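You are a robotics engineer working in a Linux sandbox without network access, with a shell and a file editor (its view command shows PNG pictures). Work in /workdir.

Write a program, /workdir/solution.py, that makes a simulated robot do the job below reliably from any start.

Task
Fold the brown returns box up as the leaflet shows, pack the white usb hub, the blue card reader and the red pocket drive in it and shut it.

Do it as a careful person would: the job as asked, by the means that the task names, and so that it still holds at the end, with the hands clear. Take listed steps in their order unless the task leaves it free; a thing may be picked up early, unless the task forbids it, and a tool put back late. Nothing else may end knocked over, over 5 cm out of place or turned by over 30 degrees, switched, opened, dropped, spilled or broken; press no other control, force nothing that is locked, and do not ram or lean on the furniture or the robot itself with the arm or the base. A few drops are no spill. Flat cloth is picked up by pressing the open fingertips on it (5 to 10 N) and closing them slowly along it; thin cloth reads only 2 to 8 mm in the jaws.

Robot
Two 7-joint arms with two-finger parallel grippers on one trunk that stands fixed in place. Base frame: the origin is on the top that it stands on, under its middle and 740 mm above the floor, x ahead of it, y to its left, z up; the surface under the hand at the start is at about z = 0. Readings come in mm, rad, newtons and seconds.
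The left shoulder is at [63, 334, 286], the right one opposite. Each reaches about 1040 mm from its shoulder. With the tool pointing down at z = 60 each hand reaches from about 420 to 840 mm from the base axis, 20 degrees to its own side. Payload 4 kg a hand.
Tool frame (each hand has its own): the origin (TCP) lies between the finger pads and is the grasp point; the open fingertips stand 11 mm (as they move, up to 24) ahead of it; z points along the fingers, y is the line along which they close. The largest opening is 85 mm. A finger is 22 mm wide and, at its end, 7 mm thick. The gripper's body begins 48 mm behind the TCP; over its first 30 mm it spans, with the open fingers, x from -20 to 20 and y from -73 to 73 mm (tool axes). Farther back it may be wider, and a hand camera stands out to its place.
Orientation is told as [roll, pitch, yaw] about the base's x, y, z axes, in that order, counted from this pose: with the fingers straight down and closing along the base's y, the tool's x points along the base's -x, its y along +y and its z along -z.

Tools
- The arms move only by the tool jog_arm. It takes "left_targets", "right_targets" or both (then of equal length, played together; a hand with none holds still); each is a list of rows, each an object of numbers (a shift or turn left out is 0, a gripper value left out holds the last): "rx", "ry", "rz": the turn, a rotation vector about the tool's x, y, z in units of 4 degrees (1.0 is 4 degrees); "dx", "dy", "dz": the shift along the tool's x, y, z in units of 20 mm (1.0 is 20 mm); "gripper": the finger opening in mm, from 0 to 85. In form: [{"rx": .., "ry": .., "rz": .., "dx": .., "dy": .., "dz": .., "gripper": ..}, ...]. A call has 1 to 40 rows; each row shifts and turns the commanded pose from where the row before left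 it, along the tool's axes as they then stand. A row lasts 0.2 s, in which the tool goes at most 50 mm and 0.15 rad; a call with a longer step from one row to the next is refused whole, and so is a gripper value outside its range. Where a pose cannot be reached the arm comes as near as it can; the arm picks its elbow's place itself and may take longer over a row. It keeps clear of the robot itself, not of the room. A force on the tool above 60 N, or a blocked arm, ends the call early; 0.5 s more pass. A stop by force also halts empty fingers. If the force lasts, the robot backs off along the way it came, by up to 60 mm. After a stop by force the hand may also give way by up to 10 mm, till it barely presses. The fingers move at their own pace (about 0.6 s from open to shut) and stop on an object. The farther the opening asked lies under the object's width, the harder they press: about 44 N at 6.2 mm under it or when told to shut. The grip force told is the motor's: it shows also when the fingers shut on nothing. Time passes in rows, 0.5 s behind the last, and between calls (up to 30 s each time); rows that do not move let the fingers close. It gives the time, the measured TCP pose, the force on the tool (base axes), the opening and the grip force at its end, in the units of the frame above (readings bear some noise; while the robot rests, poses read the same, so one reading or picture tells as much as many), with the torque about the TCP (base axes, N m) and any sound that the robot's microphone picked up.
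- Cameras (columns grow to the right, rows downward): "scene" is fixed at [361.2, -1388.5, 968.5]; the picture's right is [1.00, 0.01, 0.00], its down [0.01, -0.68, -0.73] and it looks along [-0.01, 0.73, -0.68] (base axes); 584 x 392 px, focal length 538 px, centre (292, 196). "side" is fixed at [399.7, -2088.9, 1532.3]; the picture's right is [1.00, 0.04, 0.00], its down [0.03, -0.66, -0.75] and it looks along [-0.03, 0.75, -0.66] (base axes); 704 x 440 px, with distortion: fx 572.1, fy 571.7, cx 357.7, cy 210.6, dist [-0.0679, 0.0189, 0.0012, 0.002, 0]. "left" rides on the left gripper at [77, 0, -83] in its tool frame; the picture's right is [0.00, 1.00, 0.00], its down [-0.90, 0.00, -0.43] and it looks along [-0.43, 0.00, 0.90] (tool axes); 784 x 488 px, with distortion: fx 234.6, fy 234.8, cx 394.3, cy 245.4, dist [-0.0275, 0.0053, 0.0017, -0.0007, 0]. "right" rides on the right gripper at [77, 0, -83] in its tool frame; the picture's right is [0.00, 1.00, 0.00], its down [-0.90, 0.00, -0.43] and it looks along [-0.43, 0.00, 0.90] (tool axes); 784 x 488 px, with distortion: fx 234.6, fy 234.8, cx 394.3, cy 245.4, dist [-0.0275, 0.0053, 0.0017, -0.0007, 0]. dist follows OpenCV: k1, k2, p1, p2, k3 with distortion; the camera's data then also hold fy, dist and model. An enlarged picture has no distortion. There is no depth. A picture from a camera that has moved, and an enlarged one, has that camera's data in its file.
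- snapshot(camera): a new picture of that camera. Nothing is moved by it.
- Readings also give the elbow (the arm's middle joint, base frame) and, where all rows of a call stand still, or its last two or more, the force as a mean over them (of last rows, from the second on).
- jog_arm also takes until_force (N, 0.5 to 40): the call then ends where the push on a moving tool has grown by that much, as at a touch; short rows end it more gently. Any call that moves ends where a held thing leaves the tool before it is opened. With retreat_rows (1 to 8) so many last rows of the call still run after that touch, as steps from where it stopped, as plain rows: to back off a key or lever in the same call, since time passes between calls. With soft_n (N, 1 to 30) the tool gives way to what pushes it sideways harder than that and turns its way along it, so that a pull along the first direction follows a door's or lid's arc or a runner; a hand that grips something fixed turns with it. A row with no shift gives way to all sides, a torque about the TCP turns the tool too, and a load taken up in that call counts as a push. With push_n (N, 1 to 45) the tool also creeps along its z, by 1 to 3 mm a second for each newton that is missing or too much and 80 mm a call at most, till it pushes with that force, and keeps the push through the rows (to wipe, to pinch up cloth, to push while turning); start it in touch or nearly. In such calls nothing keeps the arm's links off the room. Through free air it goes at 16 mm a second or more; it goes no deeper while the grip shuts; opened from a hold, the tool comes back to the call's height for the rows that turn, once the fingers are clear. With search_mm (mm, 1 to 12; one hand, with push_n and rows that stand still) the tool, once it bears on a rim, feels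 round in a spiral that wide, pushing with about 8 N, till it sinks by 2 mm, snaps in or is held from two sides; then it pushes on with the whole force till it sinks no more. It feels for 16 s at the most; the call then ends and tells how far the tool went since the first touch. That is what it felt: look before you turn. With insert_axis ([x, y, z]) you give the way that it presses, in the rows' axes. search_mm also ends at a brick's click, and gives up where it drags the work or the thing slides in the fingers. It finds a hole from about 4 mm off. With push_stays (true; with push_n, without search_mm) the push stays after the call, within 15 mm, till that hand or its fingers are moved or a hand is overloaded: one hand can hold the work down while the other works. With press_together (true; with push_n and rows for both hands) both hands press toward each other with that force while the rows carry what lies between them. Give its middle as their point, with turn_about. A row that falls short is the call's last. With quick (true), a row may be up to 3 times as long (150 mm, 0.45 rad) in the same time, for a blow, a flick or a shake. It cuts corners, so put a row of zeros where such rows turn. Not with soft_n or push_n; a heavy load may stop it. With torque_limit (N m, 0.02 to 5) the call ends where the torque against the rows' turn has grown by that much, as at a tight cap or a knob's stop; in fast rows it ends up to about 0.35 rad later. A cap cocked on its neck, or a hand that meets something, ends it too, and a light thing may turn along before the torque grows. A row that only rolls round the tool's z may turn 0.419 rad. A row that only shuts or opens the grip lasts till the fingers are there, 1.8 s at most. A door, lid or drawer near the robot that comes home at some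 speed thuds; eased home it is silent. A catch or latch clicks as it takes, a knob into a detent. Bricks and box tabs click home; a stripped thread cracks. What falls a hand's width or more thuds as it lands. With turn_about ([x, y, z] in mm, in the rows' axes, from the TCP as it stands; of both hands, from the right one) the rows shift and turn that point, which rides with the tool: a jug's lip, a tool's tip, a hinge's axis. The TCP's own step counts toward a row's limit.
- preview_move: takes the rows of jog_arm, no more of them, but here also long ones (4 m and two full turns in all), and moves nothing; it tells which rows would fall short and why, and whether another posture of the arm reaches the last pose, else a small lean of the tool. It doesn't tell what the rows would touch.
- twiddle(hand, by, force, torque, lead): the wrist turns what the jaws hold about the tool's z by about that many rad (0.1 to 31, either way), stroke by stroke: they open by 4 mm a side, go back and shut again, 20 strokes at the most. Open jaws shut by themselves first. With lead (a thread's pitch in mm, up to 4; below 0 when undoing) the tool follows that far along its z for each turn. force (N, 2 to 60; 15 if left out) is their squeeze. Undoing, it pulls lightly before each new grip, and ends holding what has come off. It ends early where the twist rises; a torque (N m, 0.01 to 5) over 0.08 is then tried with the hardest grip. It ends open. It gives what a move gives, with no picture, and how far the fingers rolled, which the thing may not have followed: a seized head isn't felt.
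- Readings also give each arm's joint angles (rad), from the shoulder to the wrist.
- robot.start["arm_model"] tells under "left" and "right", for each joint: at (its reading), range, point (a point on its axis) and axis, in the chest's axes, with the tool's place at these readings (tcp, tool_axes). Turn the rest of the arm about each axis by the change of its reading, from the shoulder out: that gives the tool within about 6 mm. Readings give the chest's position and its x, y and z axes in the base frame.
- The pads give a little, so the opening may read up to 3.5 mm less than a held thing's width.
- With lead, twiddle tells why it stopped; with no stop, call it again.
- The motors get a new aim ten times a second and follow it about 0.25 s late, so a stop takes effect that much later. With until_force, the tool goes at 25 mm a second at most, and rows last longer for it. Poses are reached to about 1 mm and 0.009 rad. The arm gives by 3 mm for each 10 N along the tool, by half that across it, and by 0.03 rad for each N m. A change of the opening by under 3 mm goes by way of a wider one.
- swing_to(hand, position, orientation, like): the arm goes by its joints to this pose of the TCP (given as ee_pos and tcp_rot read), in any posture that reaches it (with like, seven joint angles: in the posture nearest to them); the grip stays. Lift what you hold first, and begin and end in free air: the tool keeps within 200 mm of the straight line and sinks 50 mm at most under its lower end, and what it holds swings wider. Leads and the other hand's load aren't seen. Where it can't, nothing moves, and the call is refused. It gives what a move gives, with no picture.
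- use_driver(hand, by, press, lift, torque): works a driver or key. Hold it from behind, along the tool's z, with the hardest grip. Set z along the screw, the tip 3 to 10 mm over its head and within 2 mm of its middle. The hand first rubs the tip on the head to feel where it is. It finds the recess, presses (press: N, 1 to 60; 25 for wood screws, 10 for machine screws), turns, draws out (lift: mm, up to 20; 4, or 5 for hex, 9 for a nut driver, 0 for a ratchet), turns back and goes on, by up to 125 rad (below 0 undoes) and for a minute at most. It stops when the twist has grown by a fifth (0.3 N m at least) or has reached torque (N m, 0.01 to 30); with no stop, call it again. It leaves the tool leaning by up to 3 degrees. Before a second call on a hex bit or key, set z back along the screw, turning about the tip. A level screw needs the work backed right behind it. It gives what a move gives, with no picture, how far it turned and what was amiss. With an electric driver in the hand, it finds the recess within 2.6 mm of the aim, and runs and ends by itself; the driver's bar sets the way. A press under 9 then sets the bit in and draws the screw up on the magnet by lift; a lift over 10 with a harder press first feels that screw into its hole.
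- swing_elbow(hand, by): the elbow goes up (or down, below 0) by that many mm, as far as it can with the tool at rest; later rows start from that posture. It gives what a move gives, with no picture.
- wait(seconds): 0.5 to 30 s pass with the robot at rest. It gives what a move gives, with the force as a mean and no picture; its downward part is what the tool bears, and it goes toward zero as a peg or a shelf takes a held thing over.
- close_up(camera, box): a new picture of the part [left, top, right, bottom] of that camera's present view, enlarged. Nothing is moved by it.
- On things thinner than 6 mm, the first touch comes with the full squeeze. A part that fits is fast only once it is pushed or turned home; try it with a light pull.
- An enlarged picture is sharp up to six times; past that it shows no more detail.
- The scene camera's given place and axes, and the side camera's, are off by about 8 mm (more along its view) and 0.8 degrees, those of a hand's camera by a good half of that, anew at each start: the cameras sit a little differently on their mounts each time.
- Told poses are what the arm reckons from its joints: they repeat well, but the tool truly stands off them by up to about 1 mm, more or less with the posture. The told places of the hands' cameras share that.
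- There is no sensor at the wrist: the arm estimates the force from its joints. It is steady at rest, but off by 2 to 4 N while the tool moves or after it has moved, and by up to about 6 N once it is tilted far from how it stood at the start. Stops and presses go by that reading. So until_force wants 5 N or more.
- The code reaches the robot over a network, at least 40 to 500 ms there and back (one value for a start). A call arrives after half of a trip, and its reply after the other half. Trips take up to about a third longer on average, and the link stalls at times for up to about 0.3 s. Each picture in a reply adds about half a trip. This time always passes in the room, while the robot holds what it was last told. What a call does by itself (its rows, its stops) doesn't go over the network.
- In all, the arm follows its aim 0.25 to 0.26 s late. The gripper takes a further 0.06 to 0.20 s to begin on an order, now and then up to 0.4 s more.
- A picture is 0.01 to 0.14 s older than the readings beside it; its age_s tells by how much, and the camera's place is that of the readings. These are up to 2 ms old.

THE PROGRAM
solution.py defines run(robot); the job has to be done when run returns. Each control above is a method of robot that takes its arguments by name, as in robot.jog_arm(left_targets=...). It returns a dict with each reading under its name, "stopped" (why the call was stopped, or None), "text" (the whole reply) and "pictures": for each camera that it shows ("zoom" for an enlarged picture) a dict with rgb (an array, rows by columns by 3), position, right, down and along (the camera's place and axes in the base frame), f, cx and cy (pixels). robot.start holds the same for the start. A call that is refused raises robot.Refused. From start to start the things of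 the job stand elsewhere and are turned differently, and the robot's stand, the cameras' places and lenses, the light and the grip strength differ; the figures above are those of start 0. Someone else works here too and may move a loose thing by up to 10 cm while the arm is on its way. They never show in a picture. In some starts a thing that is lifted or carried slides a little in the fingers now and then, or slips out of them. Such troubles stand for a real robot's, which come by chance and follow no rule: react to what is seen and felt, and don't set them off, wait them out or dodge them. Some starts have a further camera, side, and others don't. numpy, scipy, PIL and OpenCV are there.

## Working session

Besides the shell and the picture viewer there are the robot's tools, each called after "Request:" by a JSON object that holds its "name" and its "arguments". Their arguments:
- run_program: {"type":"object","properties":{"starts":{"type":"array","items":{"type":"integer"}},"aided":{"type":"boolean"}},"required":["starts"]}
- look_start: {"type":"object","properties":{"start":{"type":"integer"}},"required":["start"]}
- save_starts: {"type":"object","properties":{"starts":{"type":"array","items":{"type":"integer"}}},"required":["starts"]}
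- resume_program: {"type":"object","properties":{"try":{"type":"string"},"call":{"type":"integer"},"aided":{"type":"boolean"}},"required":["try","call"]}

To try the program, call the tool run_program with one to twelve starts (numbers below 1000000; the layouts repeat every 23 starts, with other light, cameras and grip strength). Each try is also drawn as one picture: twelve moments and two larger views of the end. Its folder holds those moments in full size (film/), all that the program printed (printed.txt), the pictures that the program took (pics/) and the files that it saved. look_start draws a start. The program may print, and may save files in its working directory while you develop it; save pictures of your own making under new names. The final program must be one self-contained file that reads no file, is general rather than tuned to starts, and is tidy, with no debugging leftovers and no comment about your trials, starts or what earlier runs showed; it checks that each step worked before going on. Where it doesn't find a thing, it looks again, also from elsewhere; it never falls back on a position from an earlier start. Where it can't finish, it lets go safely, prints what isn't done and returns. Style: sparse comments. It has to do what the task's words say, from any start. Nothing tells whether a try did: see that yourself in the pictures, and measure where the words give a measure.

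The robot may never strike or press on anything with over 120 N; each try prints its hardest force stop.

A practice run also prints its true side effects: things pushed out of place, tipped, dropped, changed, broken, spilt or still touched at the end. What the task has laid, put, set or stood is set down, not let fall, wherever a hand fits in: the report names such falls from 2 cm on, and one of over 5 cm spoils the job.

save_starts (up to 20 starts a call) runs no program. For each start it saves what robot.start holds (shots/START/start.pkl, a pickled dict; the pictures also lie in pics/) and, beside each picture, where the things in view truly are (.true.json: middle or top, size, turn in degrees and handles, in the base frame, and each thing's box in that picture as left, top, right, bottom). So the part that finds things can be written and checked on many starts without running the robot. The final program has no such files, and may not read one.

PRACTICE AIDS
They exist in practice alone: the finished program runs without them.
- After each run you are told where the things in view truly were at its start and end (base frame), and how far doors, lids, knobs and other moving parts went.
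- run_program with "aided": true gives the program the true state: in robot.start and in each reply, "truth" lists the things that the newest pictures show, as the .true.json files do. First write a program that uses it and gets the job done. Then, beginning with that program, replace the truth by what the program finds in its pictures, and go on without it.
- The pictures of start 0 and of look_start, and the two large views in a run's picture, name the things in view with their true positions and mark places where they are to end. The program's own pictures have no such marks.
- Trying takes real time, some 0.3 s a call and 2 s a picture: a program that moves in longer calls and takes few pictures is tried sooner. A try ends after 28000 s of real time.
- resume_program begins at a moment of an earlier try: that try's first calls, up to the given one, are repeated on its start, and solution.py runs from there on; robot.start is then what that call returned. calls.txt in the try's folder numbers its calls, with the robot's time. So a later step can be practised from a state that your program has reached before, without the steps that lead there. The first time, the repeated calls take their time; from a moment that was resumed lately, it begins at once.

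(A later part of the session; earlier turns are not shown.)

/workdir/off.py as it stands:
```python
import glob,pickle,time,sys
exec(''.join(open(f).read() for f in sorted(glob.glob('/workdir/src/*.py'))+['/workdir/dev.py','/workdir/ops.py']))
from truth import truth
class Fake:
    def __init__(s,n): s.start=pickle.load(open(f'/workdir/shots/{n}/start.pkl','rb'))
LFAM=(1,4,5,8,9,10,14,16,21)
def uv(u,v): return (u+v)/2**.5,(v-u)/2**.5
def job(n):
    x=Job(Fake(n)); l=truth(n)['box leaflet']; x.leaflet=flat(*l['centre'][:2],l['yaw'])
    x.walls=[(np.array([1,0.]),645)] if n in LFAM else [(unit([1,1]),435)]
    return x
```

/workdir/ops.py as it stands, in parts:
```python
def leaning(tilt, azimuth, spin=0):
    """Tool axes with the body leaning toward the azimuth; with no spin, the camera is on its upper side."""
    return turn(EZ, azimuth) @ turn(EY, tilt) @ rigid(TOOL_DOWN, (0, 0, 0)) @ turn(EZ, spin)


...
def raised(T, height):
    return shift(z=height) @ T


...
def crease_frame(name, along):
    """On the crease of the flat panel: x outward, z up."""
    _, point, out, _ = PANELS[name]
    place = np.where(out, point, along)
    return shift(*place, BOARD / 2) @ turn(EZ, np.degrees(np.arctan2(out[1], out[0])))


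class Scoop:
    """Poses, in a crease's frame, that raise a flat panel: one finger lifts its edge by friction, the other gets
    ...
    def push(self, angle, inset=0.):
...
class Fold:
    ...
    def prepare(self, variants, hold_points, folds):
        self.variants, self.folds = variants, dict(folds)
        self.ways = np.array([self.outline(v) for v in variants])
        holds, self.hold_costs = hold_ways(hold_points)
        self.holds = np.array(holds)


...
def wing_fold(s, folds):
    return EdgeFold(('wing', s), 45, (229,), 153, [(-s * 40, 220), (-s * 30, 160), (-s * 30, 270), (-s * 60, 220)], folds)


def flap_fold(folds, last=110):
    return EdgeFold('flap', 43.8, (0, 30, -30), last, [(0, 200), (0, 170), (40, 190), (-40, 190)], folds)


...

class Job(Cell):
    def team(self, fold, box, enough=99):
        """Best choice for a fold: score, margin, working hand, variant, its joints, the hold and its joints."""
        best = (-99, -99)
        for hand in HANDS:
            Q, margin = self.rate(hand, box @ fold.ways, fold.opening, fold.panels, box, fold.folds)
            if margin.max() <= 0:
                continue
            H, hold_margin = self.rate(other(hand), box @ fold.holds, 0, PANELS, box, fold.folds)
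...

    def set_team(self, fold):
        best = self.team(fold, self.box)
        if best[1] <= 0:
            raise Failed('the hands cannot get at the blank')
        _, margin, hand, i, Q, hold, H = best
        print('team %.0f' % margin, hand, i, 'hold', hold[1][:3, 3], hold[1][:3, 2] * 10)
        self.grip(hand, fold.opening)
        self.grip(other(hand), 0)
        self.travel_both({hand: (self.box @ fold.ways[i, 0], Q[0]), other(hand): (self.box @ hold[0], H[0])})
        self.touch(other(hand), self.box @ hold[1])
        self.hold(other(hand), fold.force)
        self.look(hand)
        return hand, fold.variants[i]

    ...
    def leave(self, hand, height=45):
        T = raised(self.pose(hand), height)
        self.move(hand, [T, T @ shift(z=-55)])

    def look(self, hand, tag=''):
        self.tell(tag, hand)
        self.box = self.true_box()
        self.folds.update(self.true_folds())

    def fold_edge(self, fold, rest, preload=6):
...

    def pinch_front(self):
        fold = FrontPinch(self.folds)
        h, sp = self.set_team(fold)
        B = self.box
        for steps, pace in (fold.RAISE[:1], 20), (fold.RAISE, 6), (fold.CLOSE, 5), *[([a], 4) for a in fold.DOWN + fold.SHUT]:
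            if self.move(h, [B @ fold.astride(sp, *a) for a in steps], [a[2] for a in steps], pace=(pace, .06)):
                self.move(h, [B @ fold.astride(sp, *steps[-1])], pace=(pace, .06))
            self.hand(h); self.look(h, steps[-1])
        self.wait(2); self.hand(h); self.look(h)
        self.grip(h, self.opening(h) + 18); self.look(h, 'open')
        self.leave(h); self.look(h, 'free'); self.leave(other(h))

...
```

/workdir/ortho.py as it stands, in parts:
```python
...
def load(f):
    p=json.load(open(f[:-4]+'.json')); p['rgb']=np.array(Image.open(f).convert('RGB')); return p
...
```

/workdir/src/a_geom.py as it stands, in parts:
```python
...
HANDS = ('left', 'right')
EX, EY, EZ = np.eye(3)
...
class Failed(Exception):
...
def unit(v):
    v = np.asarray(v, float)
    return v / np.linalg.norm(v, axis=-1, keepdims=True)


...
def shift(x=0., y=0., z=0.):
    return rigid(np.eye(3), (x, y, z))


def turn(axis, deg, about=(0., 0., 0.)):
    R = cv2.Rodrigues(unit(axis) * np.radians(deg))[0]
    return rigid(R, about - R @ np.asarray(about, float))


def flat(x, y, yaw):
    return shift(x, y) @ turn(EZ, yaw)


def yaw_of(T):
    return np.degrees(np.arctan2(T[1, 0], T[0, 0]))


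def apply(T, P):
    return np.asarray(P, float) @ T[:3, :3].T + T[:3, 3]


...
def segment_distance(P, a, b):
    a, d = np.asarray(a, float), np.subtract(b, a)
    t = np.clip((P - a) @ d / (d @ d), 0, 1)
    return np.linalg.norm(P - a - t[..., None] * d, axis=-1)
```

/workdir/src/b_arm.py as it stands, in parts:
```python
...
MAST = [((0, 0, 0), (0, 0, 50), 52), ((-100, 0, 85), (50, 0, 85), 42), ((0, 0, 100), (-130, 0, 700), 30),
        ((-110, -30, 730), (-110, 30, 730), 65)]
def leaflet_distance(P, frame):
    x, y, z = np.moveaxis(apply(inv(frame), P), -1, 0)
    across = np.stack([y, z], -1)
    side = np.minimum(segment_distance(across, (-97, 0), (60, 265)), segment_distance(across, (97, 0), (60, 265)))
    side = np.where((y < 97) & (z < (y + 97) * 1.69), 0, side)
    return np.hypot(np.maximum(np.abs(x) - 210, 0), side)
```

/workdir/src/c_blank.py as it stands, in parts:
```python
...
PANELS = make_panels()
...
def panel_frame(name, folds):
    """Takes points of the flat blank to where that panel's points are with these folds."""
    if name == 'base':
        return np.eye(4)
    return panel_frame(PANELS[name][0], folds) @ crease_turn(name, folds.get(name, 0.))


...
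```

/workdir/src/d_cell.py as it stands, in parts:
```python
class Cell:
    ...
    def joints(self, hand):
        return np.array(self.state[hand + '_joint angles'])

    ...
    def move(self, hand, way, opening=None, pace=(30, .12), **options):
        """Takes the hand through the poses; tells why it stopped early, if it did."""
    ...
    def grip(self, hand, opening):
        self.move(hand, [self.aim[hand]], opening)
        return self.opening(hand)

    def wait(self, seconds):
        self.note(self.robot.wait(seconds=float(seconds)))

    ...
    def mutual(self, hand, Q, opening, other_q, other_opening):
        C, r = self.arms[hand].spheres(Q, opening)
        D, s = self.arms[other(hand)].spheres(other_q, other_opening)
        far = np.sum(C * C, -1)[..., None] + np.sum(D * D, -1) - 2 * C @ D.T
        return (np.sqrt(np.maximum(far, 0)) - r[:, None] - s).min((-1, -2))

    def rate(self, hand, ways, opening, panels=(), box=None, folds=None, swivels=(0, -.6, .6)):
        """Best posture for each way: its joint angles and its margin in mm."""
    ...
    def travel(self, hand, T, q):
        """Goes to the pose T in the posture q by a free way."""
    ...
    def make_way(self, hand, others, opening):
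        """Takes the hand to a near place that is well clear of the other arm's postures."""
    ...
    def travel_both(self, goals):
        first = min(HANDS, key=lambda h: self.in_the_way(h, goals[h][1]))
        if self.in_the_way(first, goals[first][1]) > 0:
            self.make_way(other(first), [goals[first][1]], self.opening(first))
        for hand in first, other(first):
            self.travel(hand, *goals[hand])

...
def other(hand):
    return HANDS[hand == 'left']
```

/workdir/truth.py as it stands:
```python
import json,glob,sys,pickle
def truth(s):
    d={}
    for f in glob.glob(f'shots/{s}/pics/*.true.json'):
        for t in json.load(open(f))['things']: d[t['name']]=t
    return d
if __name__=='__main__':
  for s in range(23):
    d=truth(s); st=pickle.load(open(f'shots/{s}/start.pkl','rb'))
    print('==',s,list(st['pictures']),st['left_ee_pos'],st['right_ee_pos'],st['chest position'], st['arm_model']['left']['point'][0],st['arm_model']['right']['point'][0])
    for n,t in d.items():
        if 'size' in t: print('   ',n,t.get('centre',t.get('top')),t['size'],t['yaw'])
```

View /workdir/runs/047_start22/film.png

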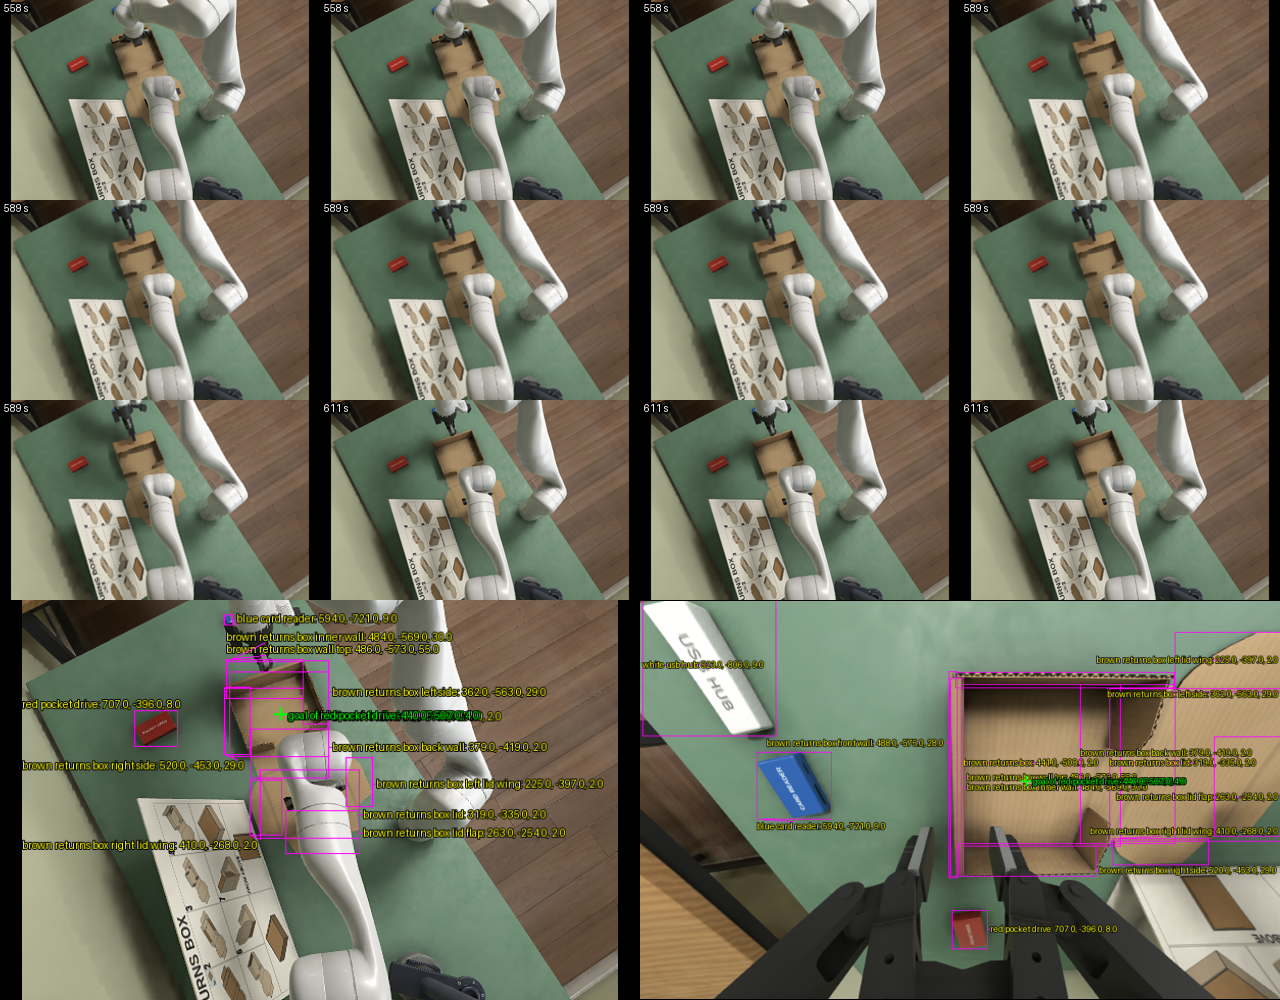

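```bash
cd /workdir && python3 - <<'EOF'
s=open('ops.py').read()
s=s.replace('''class Job(Cell):''','''def wall_grips(alongs=(0, 45, -45), leans=(0, 25, -25, 45, -45)):
    """Ways onto the double front wall."""
    ways = []
    for along in alongs:
        for lean in leans:
            for spin in (0, 180):
                T = shift(along, -78.2, 54) @ turn(EY, lean) @ leaning(0, 0, spin) @ shift(z=8 + .25 * abs(lean))
                ways.append([T @ shift(z=-85), T])
    return np.array(ways)


class LidRaise(Fold):
    opening = Scoop.OPENING

    def __init__(self, folds):
        self.prepare([(a, spin, first) for a in (0, 45, -45) for spin in (0, 180) for first in (1, -1)], [], folds)
        self.holds, self.hold_costs = wall_grips(), 0.

    def scoop(self, variant):
        return crease_frame('back', variant[0]), Scoop(207.8, *variant[1:])

    def pushing(self, variant, lid):
        return shift(0, 0, 53.1) @ crease_frame('back', variant[0]) @ Scoop(153.2, *variant[1:]).push(90 + lid)

    def outline(self, variant):
        frame, scoop = self.scoop(variant)
        way = [frame @ T for T in scoop.outline(90)[:-1]] + [self.pushing(variant, a) for a in (25, 50)]
        return way + [raised(way[-1], 60)]


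class Job(Cell):''')
open('ops.py','w').write(s)
EOF
cat > t.py <<'EOF'
from off import *
import itertools
n=int(sys.argv[1])
x=job(n)
tray={('side',1):90,('side',-1):90,'front':90,'rim':85,'inner':95,**{('ear',s,e):87 for s in(1,-1) for e in (1,-1)}}
W={**tray,('wing',1):90,('wing',-1):90}
F=[wing_fold(1,tray),wing_fold(-1,{**tray,('wing',1):90}),flap_fold(W,165),LidRaise({**W,'flap':100})]
pts=np.array([(a,b,0) for a in (-100,0,100) for b in range(-85,335,30)]+[(s*137,b,0) for s in(1,-1) for b in (190,230,270)])
def ok(B):
    P=apply(B,pts)
    if leaflet_distance(P,x.leaflet).min()<15: return False
    for b in [(60,330),(60,-330),(0,0)]:
        if np.linalg.norm(P[:,:2]-b,axis=1).min()<75: return False
    if n in LFAM: return (P[:,0]>-70).all() and (P[:,0]<630).all() and (P[:,1]>-450).all() and (P[:,1]<850).all()
    u,v=(P[:,0]-P[:,1])/2**.5,(P[:,0]+P[:,1])/2**.5
    return (u>-240).all() and (u<1040).all() and (v>-272).all() and (v<420).all()
res=[];t=time.time()
for X in range(100,800,60):
  for Y in range(-700,500,60):
    for a in range(-180,180,20):
        B=flat(X,Y,a)@shift(0,-120)
        if not ok(B): continue
        sc=[round(x.team(f,B,15)[0]) for f in F]
        res.append((min(sc),sum(max(0,s) for s in sc),np.round(B[:2,3]).tolist(),a,sc))
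print(len(res),time.time()-t)
res.sort(reverse=True)
for r in res[:25]: print(r)
pickle.dump(res,open(f'/tmp/res{n}.pkl','wb'))
EOF
(OMP_NUM_THREADS=1 timeout 550 python3 t.py 22 > /tmp/o22.txt &  OMP_NUM_THREADS=1 timeout 550 python3 t.py 1 > /tmp/o1.txt; wait); cat /tmp/o22.txt /tmp/o1.txt
```

```text
258 40.084744930267334
(18, 88, [296.0, -340.0], -120, [30, 20, 20, 18])
(18, 80, [323.0, -308.0], -140, [21, 23, 18, 18])
(8, 67, [299.0, -287.0], -160, [8, 23, 18, 18])
(7, 83, [263.0, -308.0], -140, [29, 23, 24, 7])
(5, 54, [263.0, -248.0], -140, [23, 5, 19, 7])
(1, 35, [383.0, -368.0], -140, [1, 1, 15, 18])
(-2, 66, [236.0, -340.0], -120, [30, -2, 19, 17])
(-2, 55, [236.0, -400.0], -120, [25, -2, 10, 20])
(-2, 47, [263.0, -368.0], -140, [19, -2, 10, 18])
(-3, 52, [296.0, -400.0], -120, [18, -3, 6, 28])
(-3, 37, [323.0, -368.0], -140, [1, -3, 18, 18])
(-8, 67, [282.0, -439.0], -100, [25, -8, 9, 33])
(-10, 40, [356.0, -400.0], -120, [12, -3, -10, 28])
(-11, 59, [342.0, -439.0], -100, [19, -11, 7, 33])
(-99, 76, [282.0, -379.0], -100, [24, -99, 19, 33])
(-99, 69, [239.0, -227.0], -160, [-99, 27, 24, 18])
(-99, 67, [342.0, -379.0], -100, [19, -99, 20, 28])
(-99, 62, [578.0, -379.0], 100, [38, 24, -99, -99])
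(-99, 59, [282.0, -481.0], -80, [30, -99, 15, 14])
(-99, 54, [518.0, -481.0], 80, [30, 24, -99, -99])
(-99, 48, [504.0, -400.0], 120, [-99, 24, 20, 4])
(-99, 48, [342.0, -481.0], -80, [21, -99, 8, 19])
(-99, 46, [624.0, -340.0], 120, [2, 24, 20, -99])
(-99, 46, [561.0, -693.0], 20, [26, 20, -99, -99])
(-99, 44, [342.0, -541.0], -80, [25, -99, -6, 19])
70 22.878627061843872
(9, 69, [236.0, -160.0], -120, [30, 10, 9, 20])
(6, 46, [179.0, 73.0], -160, [6, 10, 10, 20])
(5, 49, [357.0, -252.0], 40, [19, 7, 5, 18])
(3, 51, [179.0, 133.0], -160, [19, 3, 10, 19])
(3, 46, [261.0, -333.0], 20, [18, 18, 3, 7])
(3, 36, [417.0, -252.0], 40, [4, 3, 9, 20])
(1, 56, [357.0, -192.0], 40, [28, 9, 1, 18])
(-7, 47, [321.0, -333.0], 20, [11, 16, -7, 20])
(-99, 81, [458.0, -241.0], 80, [26, -99, 22, 33])
(-99, 61, [444.0, -220.0], 60, [28, -99, -10, 33])
(-99, 61, [444.0, -280.0], 60, [28, -99, 0, 33])
(-99, 60, [222.0, -199.0], -100, [40, -99, -99, 20])
(-99, 56, [398.0, -181.0], 80, [18, -99, 20, 18])
(-99, 56, [220.0, 80.0], -180, [29, 19, -99, 8])
(-99, 55, [458.0, -181.0], 80, [26, -99, 9, 20])
(-99, 53, [299.0, -333.0], -20, [10, 17, -99, 26])
(-99, 52, [203.0, -252.0], -40, [17, 17, -99, 18])
(-99, 51, [203.0, -128.0], -140, [-99, 19, 9, 23])
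(-99, 48, [296.0, -160.0], -120, [17, -99, -99, 31])
(-99, 48, [263.0, -68.0], -140, [-99, 11, 4, 33])
(-99, 48, [236.0, -100.0], -120, [19, -99, 9, 20])
(-99, 46, [458.0, -199.0], 100, [26, -99, -99, 20])
(-99, 46, [239.0, -47.0], -160, [-99, 18, 10, 18])
(-99, 45, [282.0, -259.0], -100, [35, 10, -99, -99])
(-99, 45, [280.0, -100.0], -180, [-99, 18, 10, 17])
```

```bash
cd /workdir && python3 - <<'EOF'
import pickle
res=pickle.load(open('/tmp/res22.pkl','rb'))
for r in sorted(res,key=lambda r:r[3]):
    if 0<=r[3]<=140 and sum(s>10 for s in r[4])>=2: print(r[2:],end='; ')
EOF
```

```text
([561.0, -693.0], 20, [26, 20, -99, -99]); ([657.0, -672.0], 40, [23, 20, -99, -99]); ([597.0, -612.0], 40, [22, 20, -99, -99]); ([657.0, -612.0], 40, [16, 20, -99, -99]); ([537.0, -672.0], 40, [11, 20, -99, -99]); ([657.0, -552.0], 40, [16, 14, -99, -99]); ([537.0, -612.0], 40, [11, 16, 3, -99]); ([518.0, -481.0], 80, [30, 24, -99, -99]); ([518.0, -421.0], 80, [19, 19, -99, -99]); ([578.0, -481.0], 80, [17, 17, -99, -99]); ([578.0, -379.0], 100, [38, 24, -99, -99]); ([638.0, -379.0], 100, [19, 16, -99, -99]); ([518.0, -439.0], 100, [11, 24, -99, -99]); ([504.0, -400.0], 120, [-99, 24, 20, 4]); ([624.0, -340.0], 120, [2, 24, 20, -99]); ([684.0, -340.0], 120, [-99, 23, 15, -99]); ([564.0, -400.0], 120, [-99, 23, 15, -99]); 
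```

```bash
cd /workdir && python3 - <<'EOF'
s=open('ops.py').read()
s=s.replace('''    def set_team(self, fold):''','''    def box_gap(self, boxes, folds):
        """Least gap between the box in these places and what stands tall around it."""
        P = (outline_points(folds) @ boxes[..., :3, :3].swapaxes(-1, -2)) + boxes[..., None, :3, 3]
        gaps = [leaflet_distance(P, self.leaflet)] + [segment_distance(P, a, b) - size for a, b, size in MAST]
        gaps += [np.linalg.norm(P[..., :2] - arm.base[:2], axis=-1) - 60 for arm in self.arms.values()]
        gaps += [offset - P[..., :2] @ normal for normal, offset in self.walls]
        return np.min(gaps, (0, -1))

    def box_paths(self, goal, count=6):
        """Ways for the box to the goal that keep it clear, the shortest first."""
        middle = apply(shift(), outline_points(self.folds).mean(0)) * (1, 1, 0)
        a, b = (np.append(apply(T, middle)[:2], yaw_of(T)) for T in (self.box, goal))
        rng, t = np.random.default_rng(0), np.linspace(0, 1, 13)[:, None]
        found = []
        need = min(15, *(self.box_gap(np.array([self.box, goal]), self.folds) - 3))
        for i in range(600):
            b[2] = a[2] + (b[2] - a[2] + 180) % 360 - 180
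            if i % 2 and abs(b[2] - a[2]) > 110:
                b[2] -= 360 * np.sign(b[2] - a[2])
            bulge = rng.normal(0, min(i, 200), 3) * (1, 1, .3)
            path = np.array([flat(*p) @ shift(*-middle) for p in a + (b - a) * t + bulge * np.sin(np.pi * t)])
            if self.box_gap(path, self.folds).min() > need:
                found.append((np.abs(np.diff(path[:, :2, :], axis=0) * (200, 200, 0, 1)).sum(), path))
                if len(found) >= 3 * count:
                    break
        return [path for _, path in sorted(found, key=lambda f: f[0])[:count]]

    def carry(self, goal):
        grips, best = wall_grips((0,), (0, 25, -25)), (0,)
        for path in self.box_paths(goal):
            places = [path[0], *(raised(T, 45) for T in path), path[-1]]
            ways = np.array([[self.box @ g[0], *(T @ g[1] for T in places), goal @ g[0]] for g in grips])
            for hand in HANDS:
                Q, margin = self.rate(hand, ways, 35)
                i = np.argmax(margin)
                if margin[i] > best[0] + 5:
                    best = margin[i], hand, ways[i % len(ways)], Q[i]
        if not best[0]:
            raise Failed('no way to carry the box')
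        _, hand, way, Q = best
        print('carry', hand, best[0])
        if self.mutual(hand, Q, 35, self.joints(other(hand)), self.opening(other(hand))).min() < 60:
            self.make_way(other(hand), Q, 35)
        self.grip(hand, 35)
        self.travel(hand, way[0], Q[0])
        self.move(hand, way[1:2])
        print('grip', self.grip(hand, 0))
        self.move(hand, way[2:-2]); self.look(hand, 'carried')
        self.move(hand, way[-2:-1], pace=(10, .1))
        self.grip(hand, 35)
        self.move(hand, way[-1:]); self.look(hand, 'set')

    def set_team(self, fold):''')
s=s.replace('''class Job(Cell):''','''def outline_points(folds):
    """Points along the edges of all panels."""
    points = []
    for name, (*_, outline) in PANELS.items():
        for a, b in zip(outline, outline[1:] + outline[:1]):
            edge = np.linspace((*a, 0), (*b, 0), 1 + int(np.hypot(*np.subtract(a, b)) / 45), endpoint=False)
            points.append(apply(panel_frame(name, folds), edge))
    return np.concatenate(points)


class Job(Cell):''')
s=s.replace('''        P = (outline_points(folds) @ boxes[..., :3, :3].swapaxes(-1, -2)) + boxes[..., None, :3, 3]''','''        P = points @ boxes[..., :3, :3].swapaxes(-1, -2) + boxes[..., None, :3, 3]''').replace('def box_gap(self, boxes, folds)','def box_gap(self, boxes, points)')
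s=s.replace('''        middle = apply(shift(), outline_points(self.folds).mean(0)) * (1, 1, 0)''','''        points = outline_points(self.folds)
        middle = (points.min(0) + points.max(0)) * (.5, .5, 0)''').replace("goal]), self.folds) - 3","goal]), points) - 3").replace("self.box_gap(path, self.folds)","self.box_gap(path, points)")
open('ops.py','w').write(s)
EOF
cat > e1.py <<'EOF'
class X(Dev,Job): pass
TRAY={('side',1):90,('side',-1):90,'front':90,'rim':85,'inner':95,**{('ear',s,e):87 for s in(1,-1) for e in (1,-1)}}
def run(robot):
    x=X(robot); x.leaflet=flat(420,-53,-55); x.walls=[(unit([1,1]),435)]; x.folds=dict(TRAY)
    x.look('right'); x.leave('left')
    x.carry(flat(296,-340,-120))
    for s in (1,-1):
        x.fold_edge(wing_fold(s,x.folds),90)
EOF
cat > t.py <<'EOF'
from off import *
x=job(22); x.box=flat(441,-508,35)
x.folds={('side',1):90,('side',-1):90,'front':90,'rim':85,'inner':95,**{('ear',s,e):87 for s in(1,-1) for e in (1,-1)}}
t=time.time()
goal=flat(296,-340,-120)
ps=x.box_paths(goal); print(len(ps),time.time()-t)
grips=wall_grips((0,), (0, 25, -25))
for path in ps:
    places = [path[0], *(raised(T, 45) for T in path), path[-1]]
    ways = np.array([[x.box @ g[0], *(T @ g[1] for T in places), goal @ g[0]] for g in grips])
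    print(path[6][:2,3],yaw_of(path[6]),[x.rate(h,ways,35)[1].max() for h in HANDS])
EOF
python3 t.py; ./m
```

```text
6 0.27529001235961914
[ 417.  -648.5] -2.544411740387673 [np.float64(-1350.0), np.float64(-1350.0)]
[ 374.  -686.1] -21.241712734740258 [np.float64(-1350.0), np.float64(-1350.0)]
[ 451.9 -635.8] 13.74709443017604 [np.float64(-1350.0), np.float64(-1350.0)]
[ 365.5 -424.3] 151.72094216235521 [np.float64(-1350.0), np.float64(16.07754220677855)]
[ 394.5 -417.6] 147.18508660138437 [np.float64(-1350.0), np.float64(16.066768769012853)]
[ 403.6 -401.8] 152.15992302075892 [np.float64(-1350.0), np.float64(16.05811516841382)]
```

Request:
{"name": "resume_program", "arguments": {"try": "runs/047_start22", "call": 287, "aided": true}}

```text
start 22: the program ran to its end; ended at 772 s after 68 calls; force stops 0; side effects: none; picture: runs/049_start22/film.png
truly, at the start (base frame, mm): brown returns box middle [245.0, -306.0, 2.0], turned 44.0 degrees; white usb hub middle [475.0, -635.0, 9.0], turned 104.0 degrees; brown returns box inside top [244.0, -305.0, 3.0], turned 44.0 degrees; blue card reader middle [448.0, -490.0, 9.0], turned -36.0 degrees; red pocket drive middle [559.0, -428.0, 8.0], turned -60.0 degrees; box leaflet middle [420.0, -53.0, 133.0], turned -55.0 degrees; brown returns box inner wall middle [361.0, -427.0, 2.0], turned to -0.0 degrees (shut 90.0, open 0.0); brown returns box wall top middle [340.0, -405.0, 2.0], turned to -0.0 degrees (shut 90.0, open 0.0); brown returns box front wall middle [320.0, -384.0, 2.0], turned to -0.0 degrees (shut 90.0, open 0.0); brown returns box left front ear middle [231.0, -469.0, 2.0], turned to -0.0 degrees (shut 90.0, open 0.0); brown returns box right front ear middle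 [408.0, -298.0, 2.0], turned to -0.0 degrees (shut 90.0, open 0.0); brown returns box right side middle [333.0, -220.0, 2.0], turned to 0.0 degrees (shut 90.0, open 0.0)
truly, at the end (base frame, mm): brown returns box middle [292.0, -339.0, 2.0], turned -120.0 degrees; white usb hub middle [523.0, -806.0, 9.0], turned 45.0 degrees; brown returns box inside top [294.0, -340.0, 3.0], turned -120.0 degrees; blue card reader middle [594.0, -721.0, 9.0], turned -135.0 degrees; red pocket drive middle [707.0, -396.0, 8.0], turned -135.0 degrees; brown returns box back wall middle [386.0, -393.0, 2.0], turned to -1.1 degrees (shut 90.0, open 0.0); brown returns box right back ear middle [328.0, -438.0, 29.0], turned to 84.8 degrees (shut 90.0, open 0.0); brown returns box left back ear middle [396.0, -322.0, 29.0], turned to 84.3 degrees (shut 90.0, open 0.0); brown returns box lid middle [475.0, -445.0, 2.0], turned to 0.9 degrees (shut 90.0, open 0.0); brown returns box right lid wing middle [432.0, -526.0, 22.0], turned to 91.6 degrees (shut 90.0, open 0.0); brown returns box left lid wing middle [523.0, -369.0, 22.0], turned to 95.1 degrees (shut 90.0, open 0.0); brown returns box right side middle [244.0, -422.0, 29.0], turned to 90.0 degrees (shut 90.0, open 0.0); brown returns box left side middle [341.0, -256.0, 29.0], turned to 90.4 degrees (shut 90.0, open 0.0); brown returns box lid flap middle [560.0, -494.0, 2.0], turned to 1.0 degrees (shut 90.0, open 0.0); brown returns box wall top middle [224.0, -300.0, 55.0], turned to 81.0 degrees (shut 90.0, open 0.0); brown returns box inner wall middle [228.0, -302.0, 30.0], turned to 98.1 degrees (shut 90.0, open 0.0)
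truly, parts that move: brown returns box inner wall turns from 90 (shut) to 0 (open) degrees: -0 at the start, -0 to 99.8 on the way, 98.1 at the end; brown returns box wall top turns from 90 (shut) to 0 (open) degrees: -0 at the start, -0 to 96.9 on the way, 81 at the end; brown returns box front wall turns from 90 (shut) to 0 (open) degrees: -0 at the start, -0 to 89.7 on the way, 89.5 at the end; brown returns box left front ear turns from 90 (shut) to 0 (open) degrees: -0 at the start, -0 to 89.6 on the way, 89.6 at the end; brown returns box right front ear turns from 90 (shut) to 0 (open) degrees: -0 at the start, -0 to -0 on the way, -0 at the end; brown returns box right side turns from 90 (shut) to 0 (open) degrees: 0 at the start, 0 to 90 on the way, 90 at the end; brown returns box lid turns from 90 (shut) to 0 (open) degrees: 0 at the start, 0 to 1.9 on the way, 0.9 at the end; brown returns box lid flap turns from 90 (shut) to 0 (open) degrees: 1 at the start, 1 to 1 on the way, 1 at the end
#1 t611  box [441.0, -508.0, 2.0] 35.0 1 rim=80 inner=99 front=90 lid=2 side+=90 side-=90 back=-2 ear++=85
carry right 16.07767457474507
grip 9.6
#11 t642 carried box [296.0, -340.0, 46.0] -120.0 0 ear-+=84
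#15 t647 set box [296.0, -340.0, 2.0] -120.0 0 
team 40 right 2 hold [-61.2 217.9  29.2] [ 2.5  4.3 -8.7]
#24 t675 held l tip [-56.  227.    8.3] lag [0. 0. 0.] F [-4.1 -9.7 29.8] op 0.0
#25 t675  box [296.0, -340.0, 2.0] -120.0 0 
#30 t692 135 r tip [ 81.  229.8  23.7] lag [0.5 0.8 0.9] F [ 3.4 -1.1  4.4] op 40.3
angle 133.4 135
#30 t692  r tip [ 81.  229.8  23.7] lag [0.5 0.8 0.9] F [ 3.4 -1.1  4.4] op 40.3
#31 t692  box [297.0, -341.0, 2.0] -120.0 0 wing+=133
angle 147.8 149
#32 t694  r tip [ 75.1 228.3  17.9] lag [0.  0.6 1. ] F [ 3.  -0.4  4.7] op 40.3
#33 t694  box [297.0, -341.0, 2.0] -120.0 0 wing+=146
angle 154.3 155.7743423119204
#34 t695  r tip [ 73.2 228.4  14.7] lag [-0.   0.8  1.1] F [ 2.2 -1.5  4.6] op 40.3
#35 t695  box [297.0, -341.0, 2.0] -120.0 0 wing+=153
#37 t706  box [298.0, -341.0, 2.0] -120.0 0 
#40 t712 edge box [298.0, -341.0, 2.0] -120.0 0 wing+=92
team 30 right 0 hold [ 28.8 157.9  29.2] [ 2.5  4.3 -8.7]
#50 t731 held l tip [ 34.3 166.8   8.1] lag [0. 0. 0.] F [-8.8 -9.7 29.4] op 0.0
#51 t731  box [294.0, -339.0, 2.0] -120.0 0 
#57 t749 135 r tip [-78.8 229.4  24.5] lag [0.  0.3 2.1] F [-4.4 -0.4  4.4] op 40.3
angle 128.1 135
#57 t749  r tip [-78.8 229.4  24.5] lag [0.  0.3 2.1] F [-4.4 -0.4  4.4] op 40.3
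#58 t749  box [295.0, -344.0, 2.0] -120.0 0 wing-=129
angle 138.4 149
#59 t751  r tip [-77.3 226.3  18.3] lag [0.3 0.6 1.8] F [-2.1  0.4  4.9] op 40.3
#60 t751  box [295.0, -344.0, 2.0] -120.0 0 wing-=144
angle 154.9 163
#61 t753  r tip [-73.2 226.4  11.5] lag [0.8 0.7 2. ] F [-1.8  0.9  4.9] op 40.3
#62 t753  box [295.0, -344.0, 2.0] -120.0 0 wing-=158
#64 t764  box [295.0, -344.0, 2.0] -120.0 0 
#67 t770 edge box [295.0, -344.0, 2.0] -120.0 0 wing-=95
```

```bash
cd /workdir && tail -1 runs/049_start22/calls.txt; python3 - <<'EOF'
s=open('ops.py').read()
s=s.replace('''    def pinch_front(self):''','''    def team_at_wall(self, fold):
        best = self.team(fold, self.box)
        if best[1] <= 0:
            raise Failed('the hands cannot get at the box')
        _, margin, hand, i, Q, hold, H = best
        print('team %.0f' % margin, hand, i, 'hold', hold[1][:3, 3], hold[1][:3, 2] * 10)
        self.grip(hand, fold.opening)
        self.grip(other(hand), 35)
        self.travel_both({hand: (self.box @ fold.ways[i, 0], Q[0]), other(hand): (self.box @ hold[0], H[0])})
        self.move(other(hand), [self.box @ hold[1]])
        print('grip', self.grip(other(hand), 0))
        self.look(hand)
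        return hand, fold.variants[i]

    def pinch_front(self):''')
open('ops.py','w').write(s)
EOF
cat > e1.py <<'EOF'
class X(Dev,Job): pass
TRAY={('side',1):90,('side',-1):90,'front':90,'rim':85,'inner':95,**{('ear',s,e):87 for s in(1,-1) for e in (1,-1)}}
def run(robot):
    x=X(robot); x.leaflet=flat(420,-53,-55); x.walls=[(unit([1,1]),435)]; x.folds={**TRAY,('wing',1):92,('wing',-1):95}
    x.look('right')
    x.fold_edge(flap_fold(x.folds,165),95)
    f=LidRaise(x.folds)
    h,v=x.team_at_wall(f); B=x.box
    frame,sc=f.scoop(v)
    x.scoop(h,B@frame,sc,50,4); x.look(h,50); x.look('scene')
    x.move(h,[B@frame@sc.push(a,2) for a in range(53,91,3)],pace=(10,.05)); x.hand(h); x.look(h,90); x.look('scene')
    for last in (20,35,50,65):
        x.move(h,[B@f.pushing(v,a) for a in range(last-15,last+1,3)],pace=(8,.05)); x.hand(h); x.look(h,last); x.look('scene')
EOF
./m
```

```text
355 771.5 s jog_arm
```

Request:
{"name": "resume_program", "arguments": {"try": "runs/049_start22", "call": 355, "aided": true}}

```text
start 22: the program ran to its end; ended at 889 s after 61 calls; force stops 1, the hardest at 63 N; side effects: ret box front is still touched; ret box inner is still touched; ret box lid is still touched; ret box flap is still touched; picture: runs/050_start22/film.png
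truly, at the start (base frame, mm): brown returns box middle [245.0, -306.0, 2.0], turned 44.0 degrees; white usb hub middle [475.0, -635.0, 9.0], turned 104.0 degrees; brown returns box inside top [244.0, -305.0, 3.0], turned 44.0 degrees; blue card reader middle [448.0, -490.0, 9.0], turned -36.0 degrees; red pocket drive middle [559.0, -428.0, 8.0], turned -60.0 degrees; box leaflet middle [420.0, -53.0, 133.0], turned -55.0 degrees; brown returns box inner wall middle [361.0, -427.0, 2.0], turned to -0.0 degrees (shut 90.0, open 0.0); brown returns box wall top middle [340.0, -405.0, 2.0], turned to -0.0 degrees (shut 90.0, open 0.0); brown returns box front wall middle [320.0, -384.0, 2.0], turned to -0.0 degrees (shut 90.0, open 0.0); brown returns box left front ear middle [231.0, -469.0, 2.0], turned to -0.0 degrees (shut 90.0, open 0.0); brown returns box right front ear middle [408.0, -298.0, 2.0], turned to -0.0 degrees (shut 90.0, open 0.0); brown returns box right side middle [333.0, -220.0, 2.0], turned to 0.0 degrees (shut 90.0, open 0.0)
truly, at the end (base frame, mm): brown returns box middle [287.0, -336.0, 2.0], turned -121.0 degrees; white usb hub middle [523.0, -806.0, 9.0], turned 45.0 degrees; brown returns box inside top [289.0, -337.0, 3.0], turned -121.0 degrees; blue card reader middle [594.0, -721.0, 9.0], turned -135.0 degrees; red pocket drive middle [707.0, -396.0, 8.0], turned -135.0 degrees; brown returns box front wall middle [218.0, -294.0, 28.0], turned to 90.4 degrees (shut 90.0, open 0.0); brown returns box wall top middle [221.0, -296.0, 55.0], turned to 84.4 degrees (shut 90.0, open 0.0); brown returns box lid flap middle [261.0, -320.0, 129.0], turned to 148.8 degrees (shut 90.0, open 0.0); brown returns box lid middle [306.0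, -347.0, 102.0], turned to 51.0 degrees (shut 90.0, open 0.0); brown returns box right lid wing middle [245.0, -417.0, 88.0], turned to 91.6 degrees (shut 90.0, open 0.0); brown returns box left side middle [338.0, -254.0, 28.0], turned to 90.0 degrees (shut 90.0, open 0.0); brown returns box left lid wing middle [340.0, -262.0, 89.0], turned to 94.9 degrees (shut 90.0, open 0.0); brown returns box right side middle [237.0, -419.0, 28.0], turned to 89.9 degrees (shut 90.0, open 0.0); brown returns box right back ear middle [319.0, -434.0, 28.0], turned to 90.0 degrees (shut 90.0, open 0.0); brown returns box left back ear middle [389.0, -320.0, 28.0], turned to 90.0 degrees (shut 90.0, open 0.0); brown returns box back wall middle [357.0, -379.0, 28.0], turned to 90.5 degrees (shut 90.0, open 0.0)
truly, parts that move: brown returns box inner wall turns from 90 (shut) to 0 (open) degrees: -0 at the start, -0 to 99.8 on the way, 98.6 at the end; brown returns box wall top turns from 90 (shut) to 0 (open) degrees: -0 at the start, -0 to 84.4 on the way, 84.4 at the end; brown returns box front wall turns from 90 (shut) to 0 (open) degrees: -0 at the start, -0 to 90.4 on the way, 90.4 at the end; brown returns box left front ear turns from 90 (shut) to 0 (open) degrees: -0 at the start, -0 to -0 on the way, -0 at the end; brown returns box right front ear turns from 90 (shut) to 0 (open) degrees: -0 at the start, -0 to 89.9 on the way, 89.9 at the end; brown returns box right side turns from 90 (shut) to 0 (open) degrees: 0 at the start, 0 to 90 on the way, 89.9 at the end; brown returns box lid turns from 90 (shut) to 0 (open) degrees: 1.6 at the start, 0.7 to 51 on the way, 51 at the end; brown returns box lid flap turns from 90 (shut) to 0 (open) degrees: 1 at the start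, 0.9 to 165.1 on the way, 148.8 at the end
0.0 0 ear++=85 ear-+=84 wing+=92 wing-=95 side+=90 side-=90 rim=81 inner=98
team 30 right 11 hold [ -2.1 168.8  29.2] [ 4.3  2.5 -8.7]
#9 t794 held l tip [  6.1 174.2   7.8] lag [0. 0. 0.] F [ -4.1 -13.2  28.9] op 0.0
#10 t794  box [293.0, -338.0, 2.0] -120.0 0 
#15 t810 135 r tip [-29.2 278.8  22.9] lag [0.7 0.5 1.6] F [1.  2.7 4.2] op 40.3
angle 132.0 135
#15 t810  r tip [-29.2 278.8  22.9] lag [0.7 0.5 1.6] F [1.  2.7 4.2] op 40.3
#16 t810  box [293.0, -338.0, 2.0] -120.0 0 flap=131
angle 146.9 149
#17 t812  r tip [-29.5 273.6  16.7] lag [0.5 0.3 1.1] F [1.4 1.5 4.3] op 40.3
#18 t812  box [293.0, -338.0, 2.0] -120.0 0 flap=146
angle 160.6 163
#19 t814  r tip [-29.6 269.9  10.3] lag [ 0.4 -0.1  1.4] F [-0.3  1.5  3.3] op 40.3
#20 t814  box [293.0, -338.0, 2.0] -120.0 0 flap=160
angle 165.3 168.73230137135394
#21 t816  r tip [-29.7 268.9   7.9] lag [ 0.3 -0.2  1.9] F [-0.4  1.6  4.4] op 40.3
#22 t816  box [293.0, -338.0, 2.0] -120.0 0 flap=165
#24 t827  box [293.0, -338.0, 2.0] -120.0 0 
#27 t832 edge box [293.0, -339.0, 2.0] -120.0 0 flap=99
team 33 right 6 hold [-39.  -78.2  41.1] [ 4.2  0.  -9.1]
grip 9.6
#36 t851  box [294.0, -337.0, 2.0] -120.0 0 front=90 ear+-=90
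#44 t871 50 r tip [ 44.9 216.9 148. ] lag [-0.1 -0.2  0.2] F [ 0.4  0.  -1.6] op 40.0
#45 t871 50 box [294.0, -338.0, 4.0] -120.0 1 back=27 lid=31
#46 t871  box [293.0, -338.0, 3.0] -121.0 1 
#47 t877  r tip [ 41.4  96.7 192.8] lag [-0.4 -1.6 -0.5] F [-1.6  2.7 -0.5] op 40.0
#48 t877 90 box [294.0, -337.0, 2.0] -120.0 1 back=63 ear++=88 ear-+=88 lid=34
#49 t877  box [293.0, -337.0, 2.0] -120.0 1 
#50 t880  r tip [ 44.3  46.  183.7] lag [-0.1 -0.6 -0.2] F [-0.3  0.7  0.5] op 40.0
#51 t880 20 box [293.0, -337.0, 2.0] -120.0 0 back=80
#52 t880  box [293.0, -337.0, 2.0] -120.0 0 
#53 t883  r tip [ 44.1  12.8 167.3] lag [-0.5 -1.  -0.2] F [1.1 1.2 2.8] op 40.0
#54 t883 35 box [294.0, -337.0, 2.0] -120.0 0 back=90 ear++=90 ear-+=90
#55 t883  box [294.0, -337.0, 2.0] -120.0 0 
#56 t885  r tip [ 44.6  -4.6 154.6] lag [-0.5  9.3 11.2] F [ 1.8 12.8 26.7] op 42.9
#57 t885 50 box [287.0, -337.0, 2.0] -122.0 0 back=89 lid=43 flap=108
#58 t885  box [287.0, -337.0, 2.0] -122.0 0 
  #59 stopped in row 6 (right hand): the force on the tool passed its limit at 63 N (the reading stops so far: 2, the hardest at 63 N
#59 t888  r tip [ 41.7 -12.5 136.6] lag [0. 0. 0.] F [0.2 1.4 7.9] op 40.8
#60 t888 65 box [288.0, -336.0, 2.0] -121.0 0 back=90 lid=51 flap=149 rim=84
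#61 t888  box [288.0, -336.0, 2.0] -121.0 0
```

View /workdir/runs/050_start22/film.png

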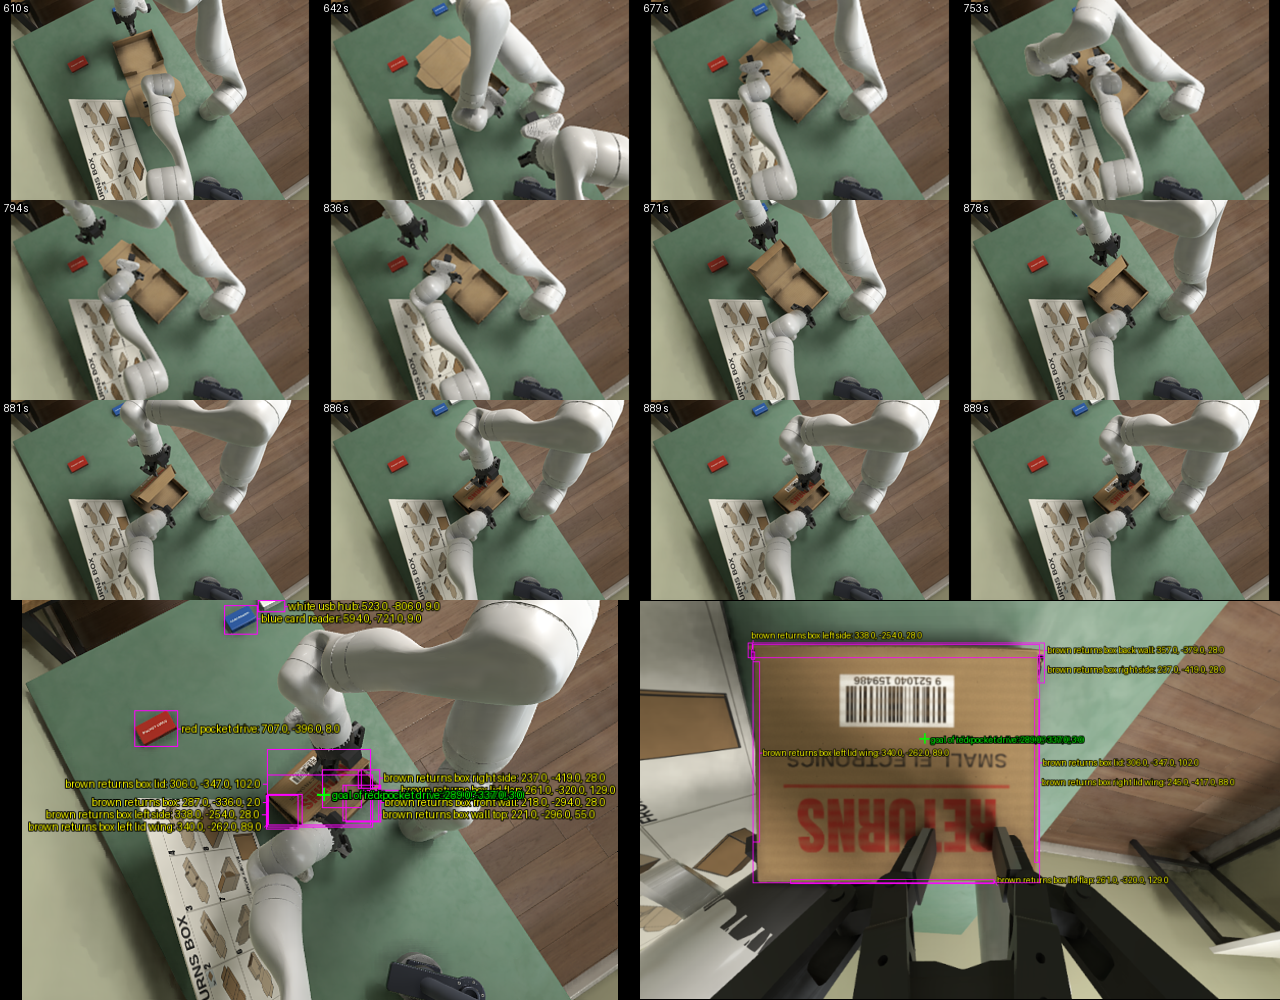

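```bash
cd /workdir && cat > e1.py <<'EOF'
class X(Dev,Job): pass
TRAY={('side',1):90,('side',-1):90,'front':90,'rim':85,'inner':95,**{('ear',s,e):87 for s in(1,-1) for e in (1,-1)}}
def run(robot):
    x=X(robot); x.leaflet=flat(420,-53,-55); x.walls=[(unit([1,1]),435)]; x.folds={**TRAY,('wing',1):92,('wing',-1):95,'flap':99}
    x.look('scene'); B=x.box; h='right'
    f=LidRaise(x.folds); v=f.variants[6]
    x.grip('left',30); x.look('scene')
    T=shift(*(-B[:3,1]*15))@x.aim['left']@shift(z=-35)
    x.move('left',[x.aim['left']@shift(z=-35),shift(*(-B[:3,1]*90))@T@shift(z=-30)]); x.look('scene'); x.hand(h)
    for last in (45,55,65,72,78,84,90,93):
        if x.move(h,[x.box@f.pushing(v,a) for a in range(last-4,last+1,2)],pace=(4,.05),until_force=12): x.hand(h); x.look('scene'); break
        x.hand(h); x.look('scene',last)
    x.wait(3); x.hand(h); x.look('left')
    x.move(h,[raised(x.aim[h],60)],pace=(5,.1)); x.look('scene'); x.wait(5); x.look('scene'); x.look('left')
EOF
./m
```

```text
(no output)
```

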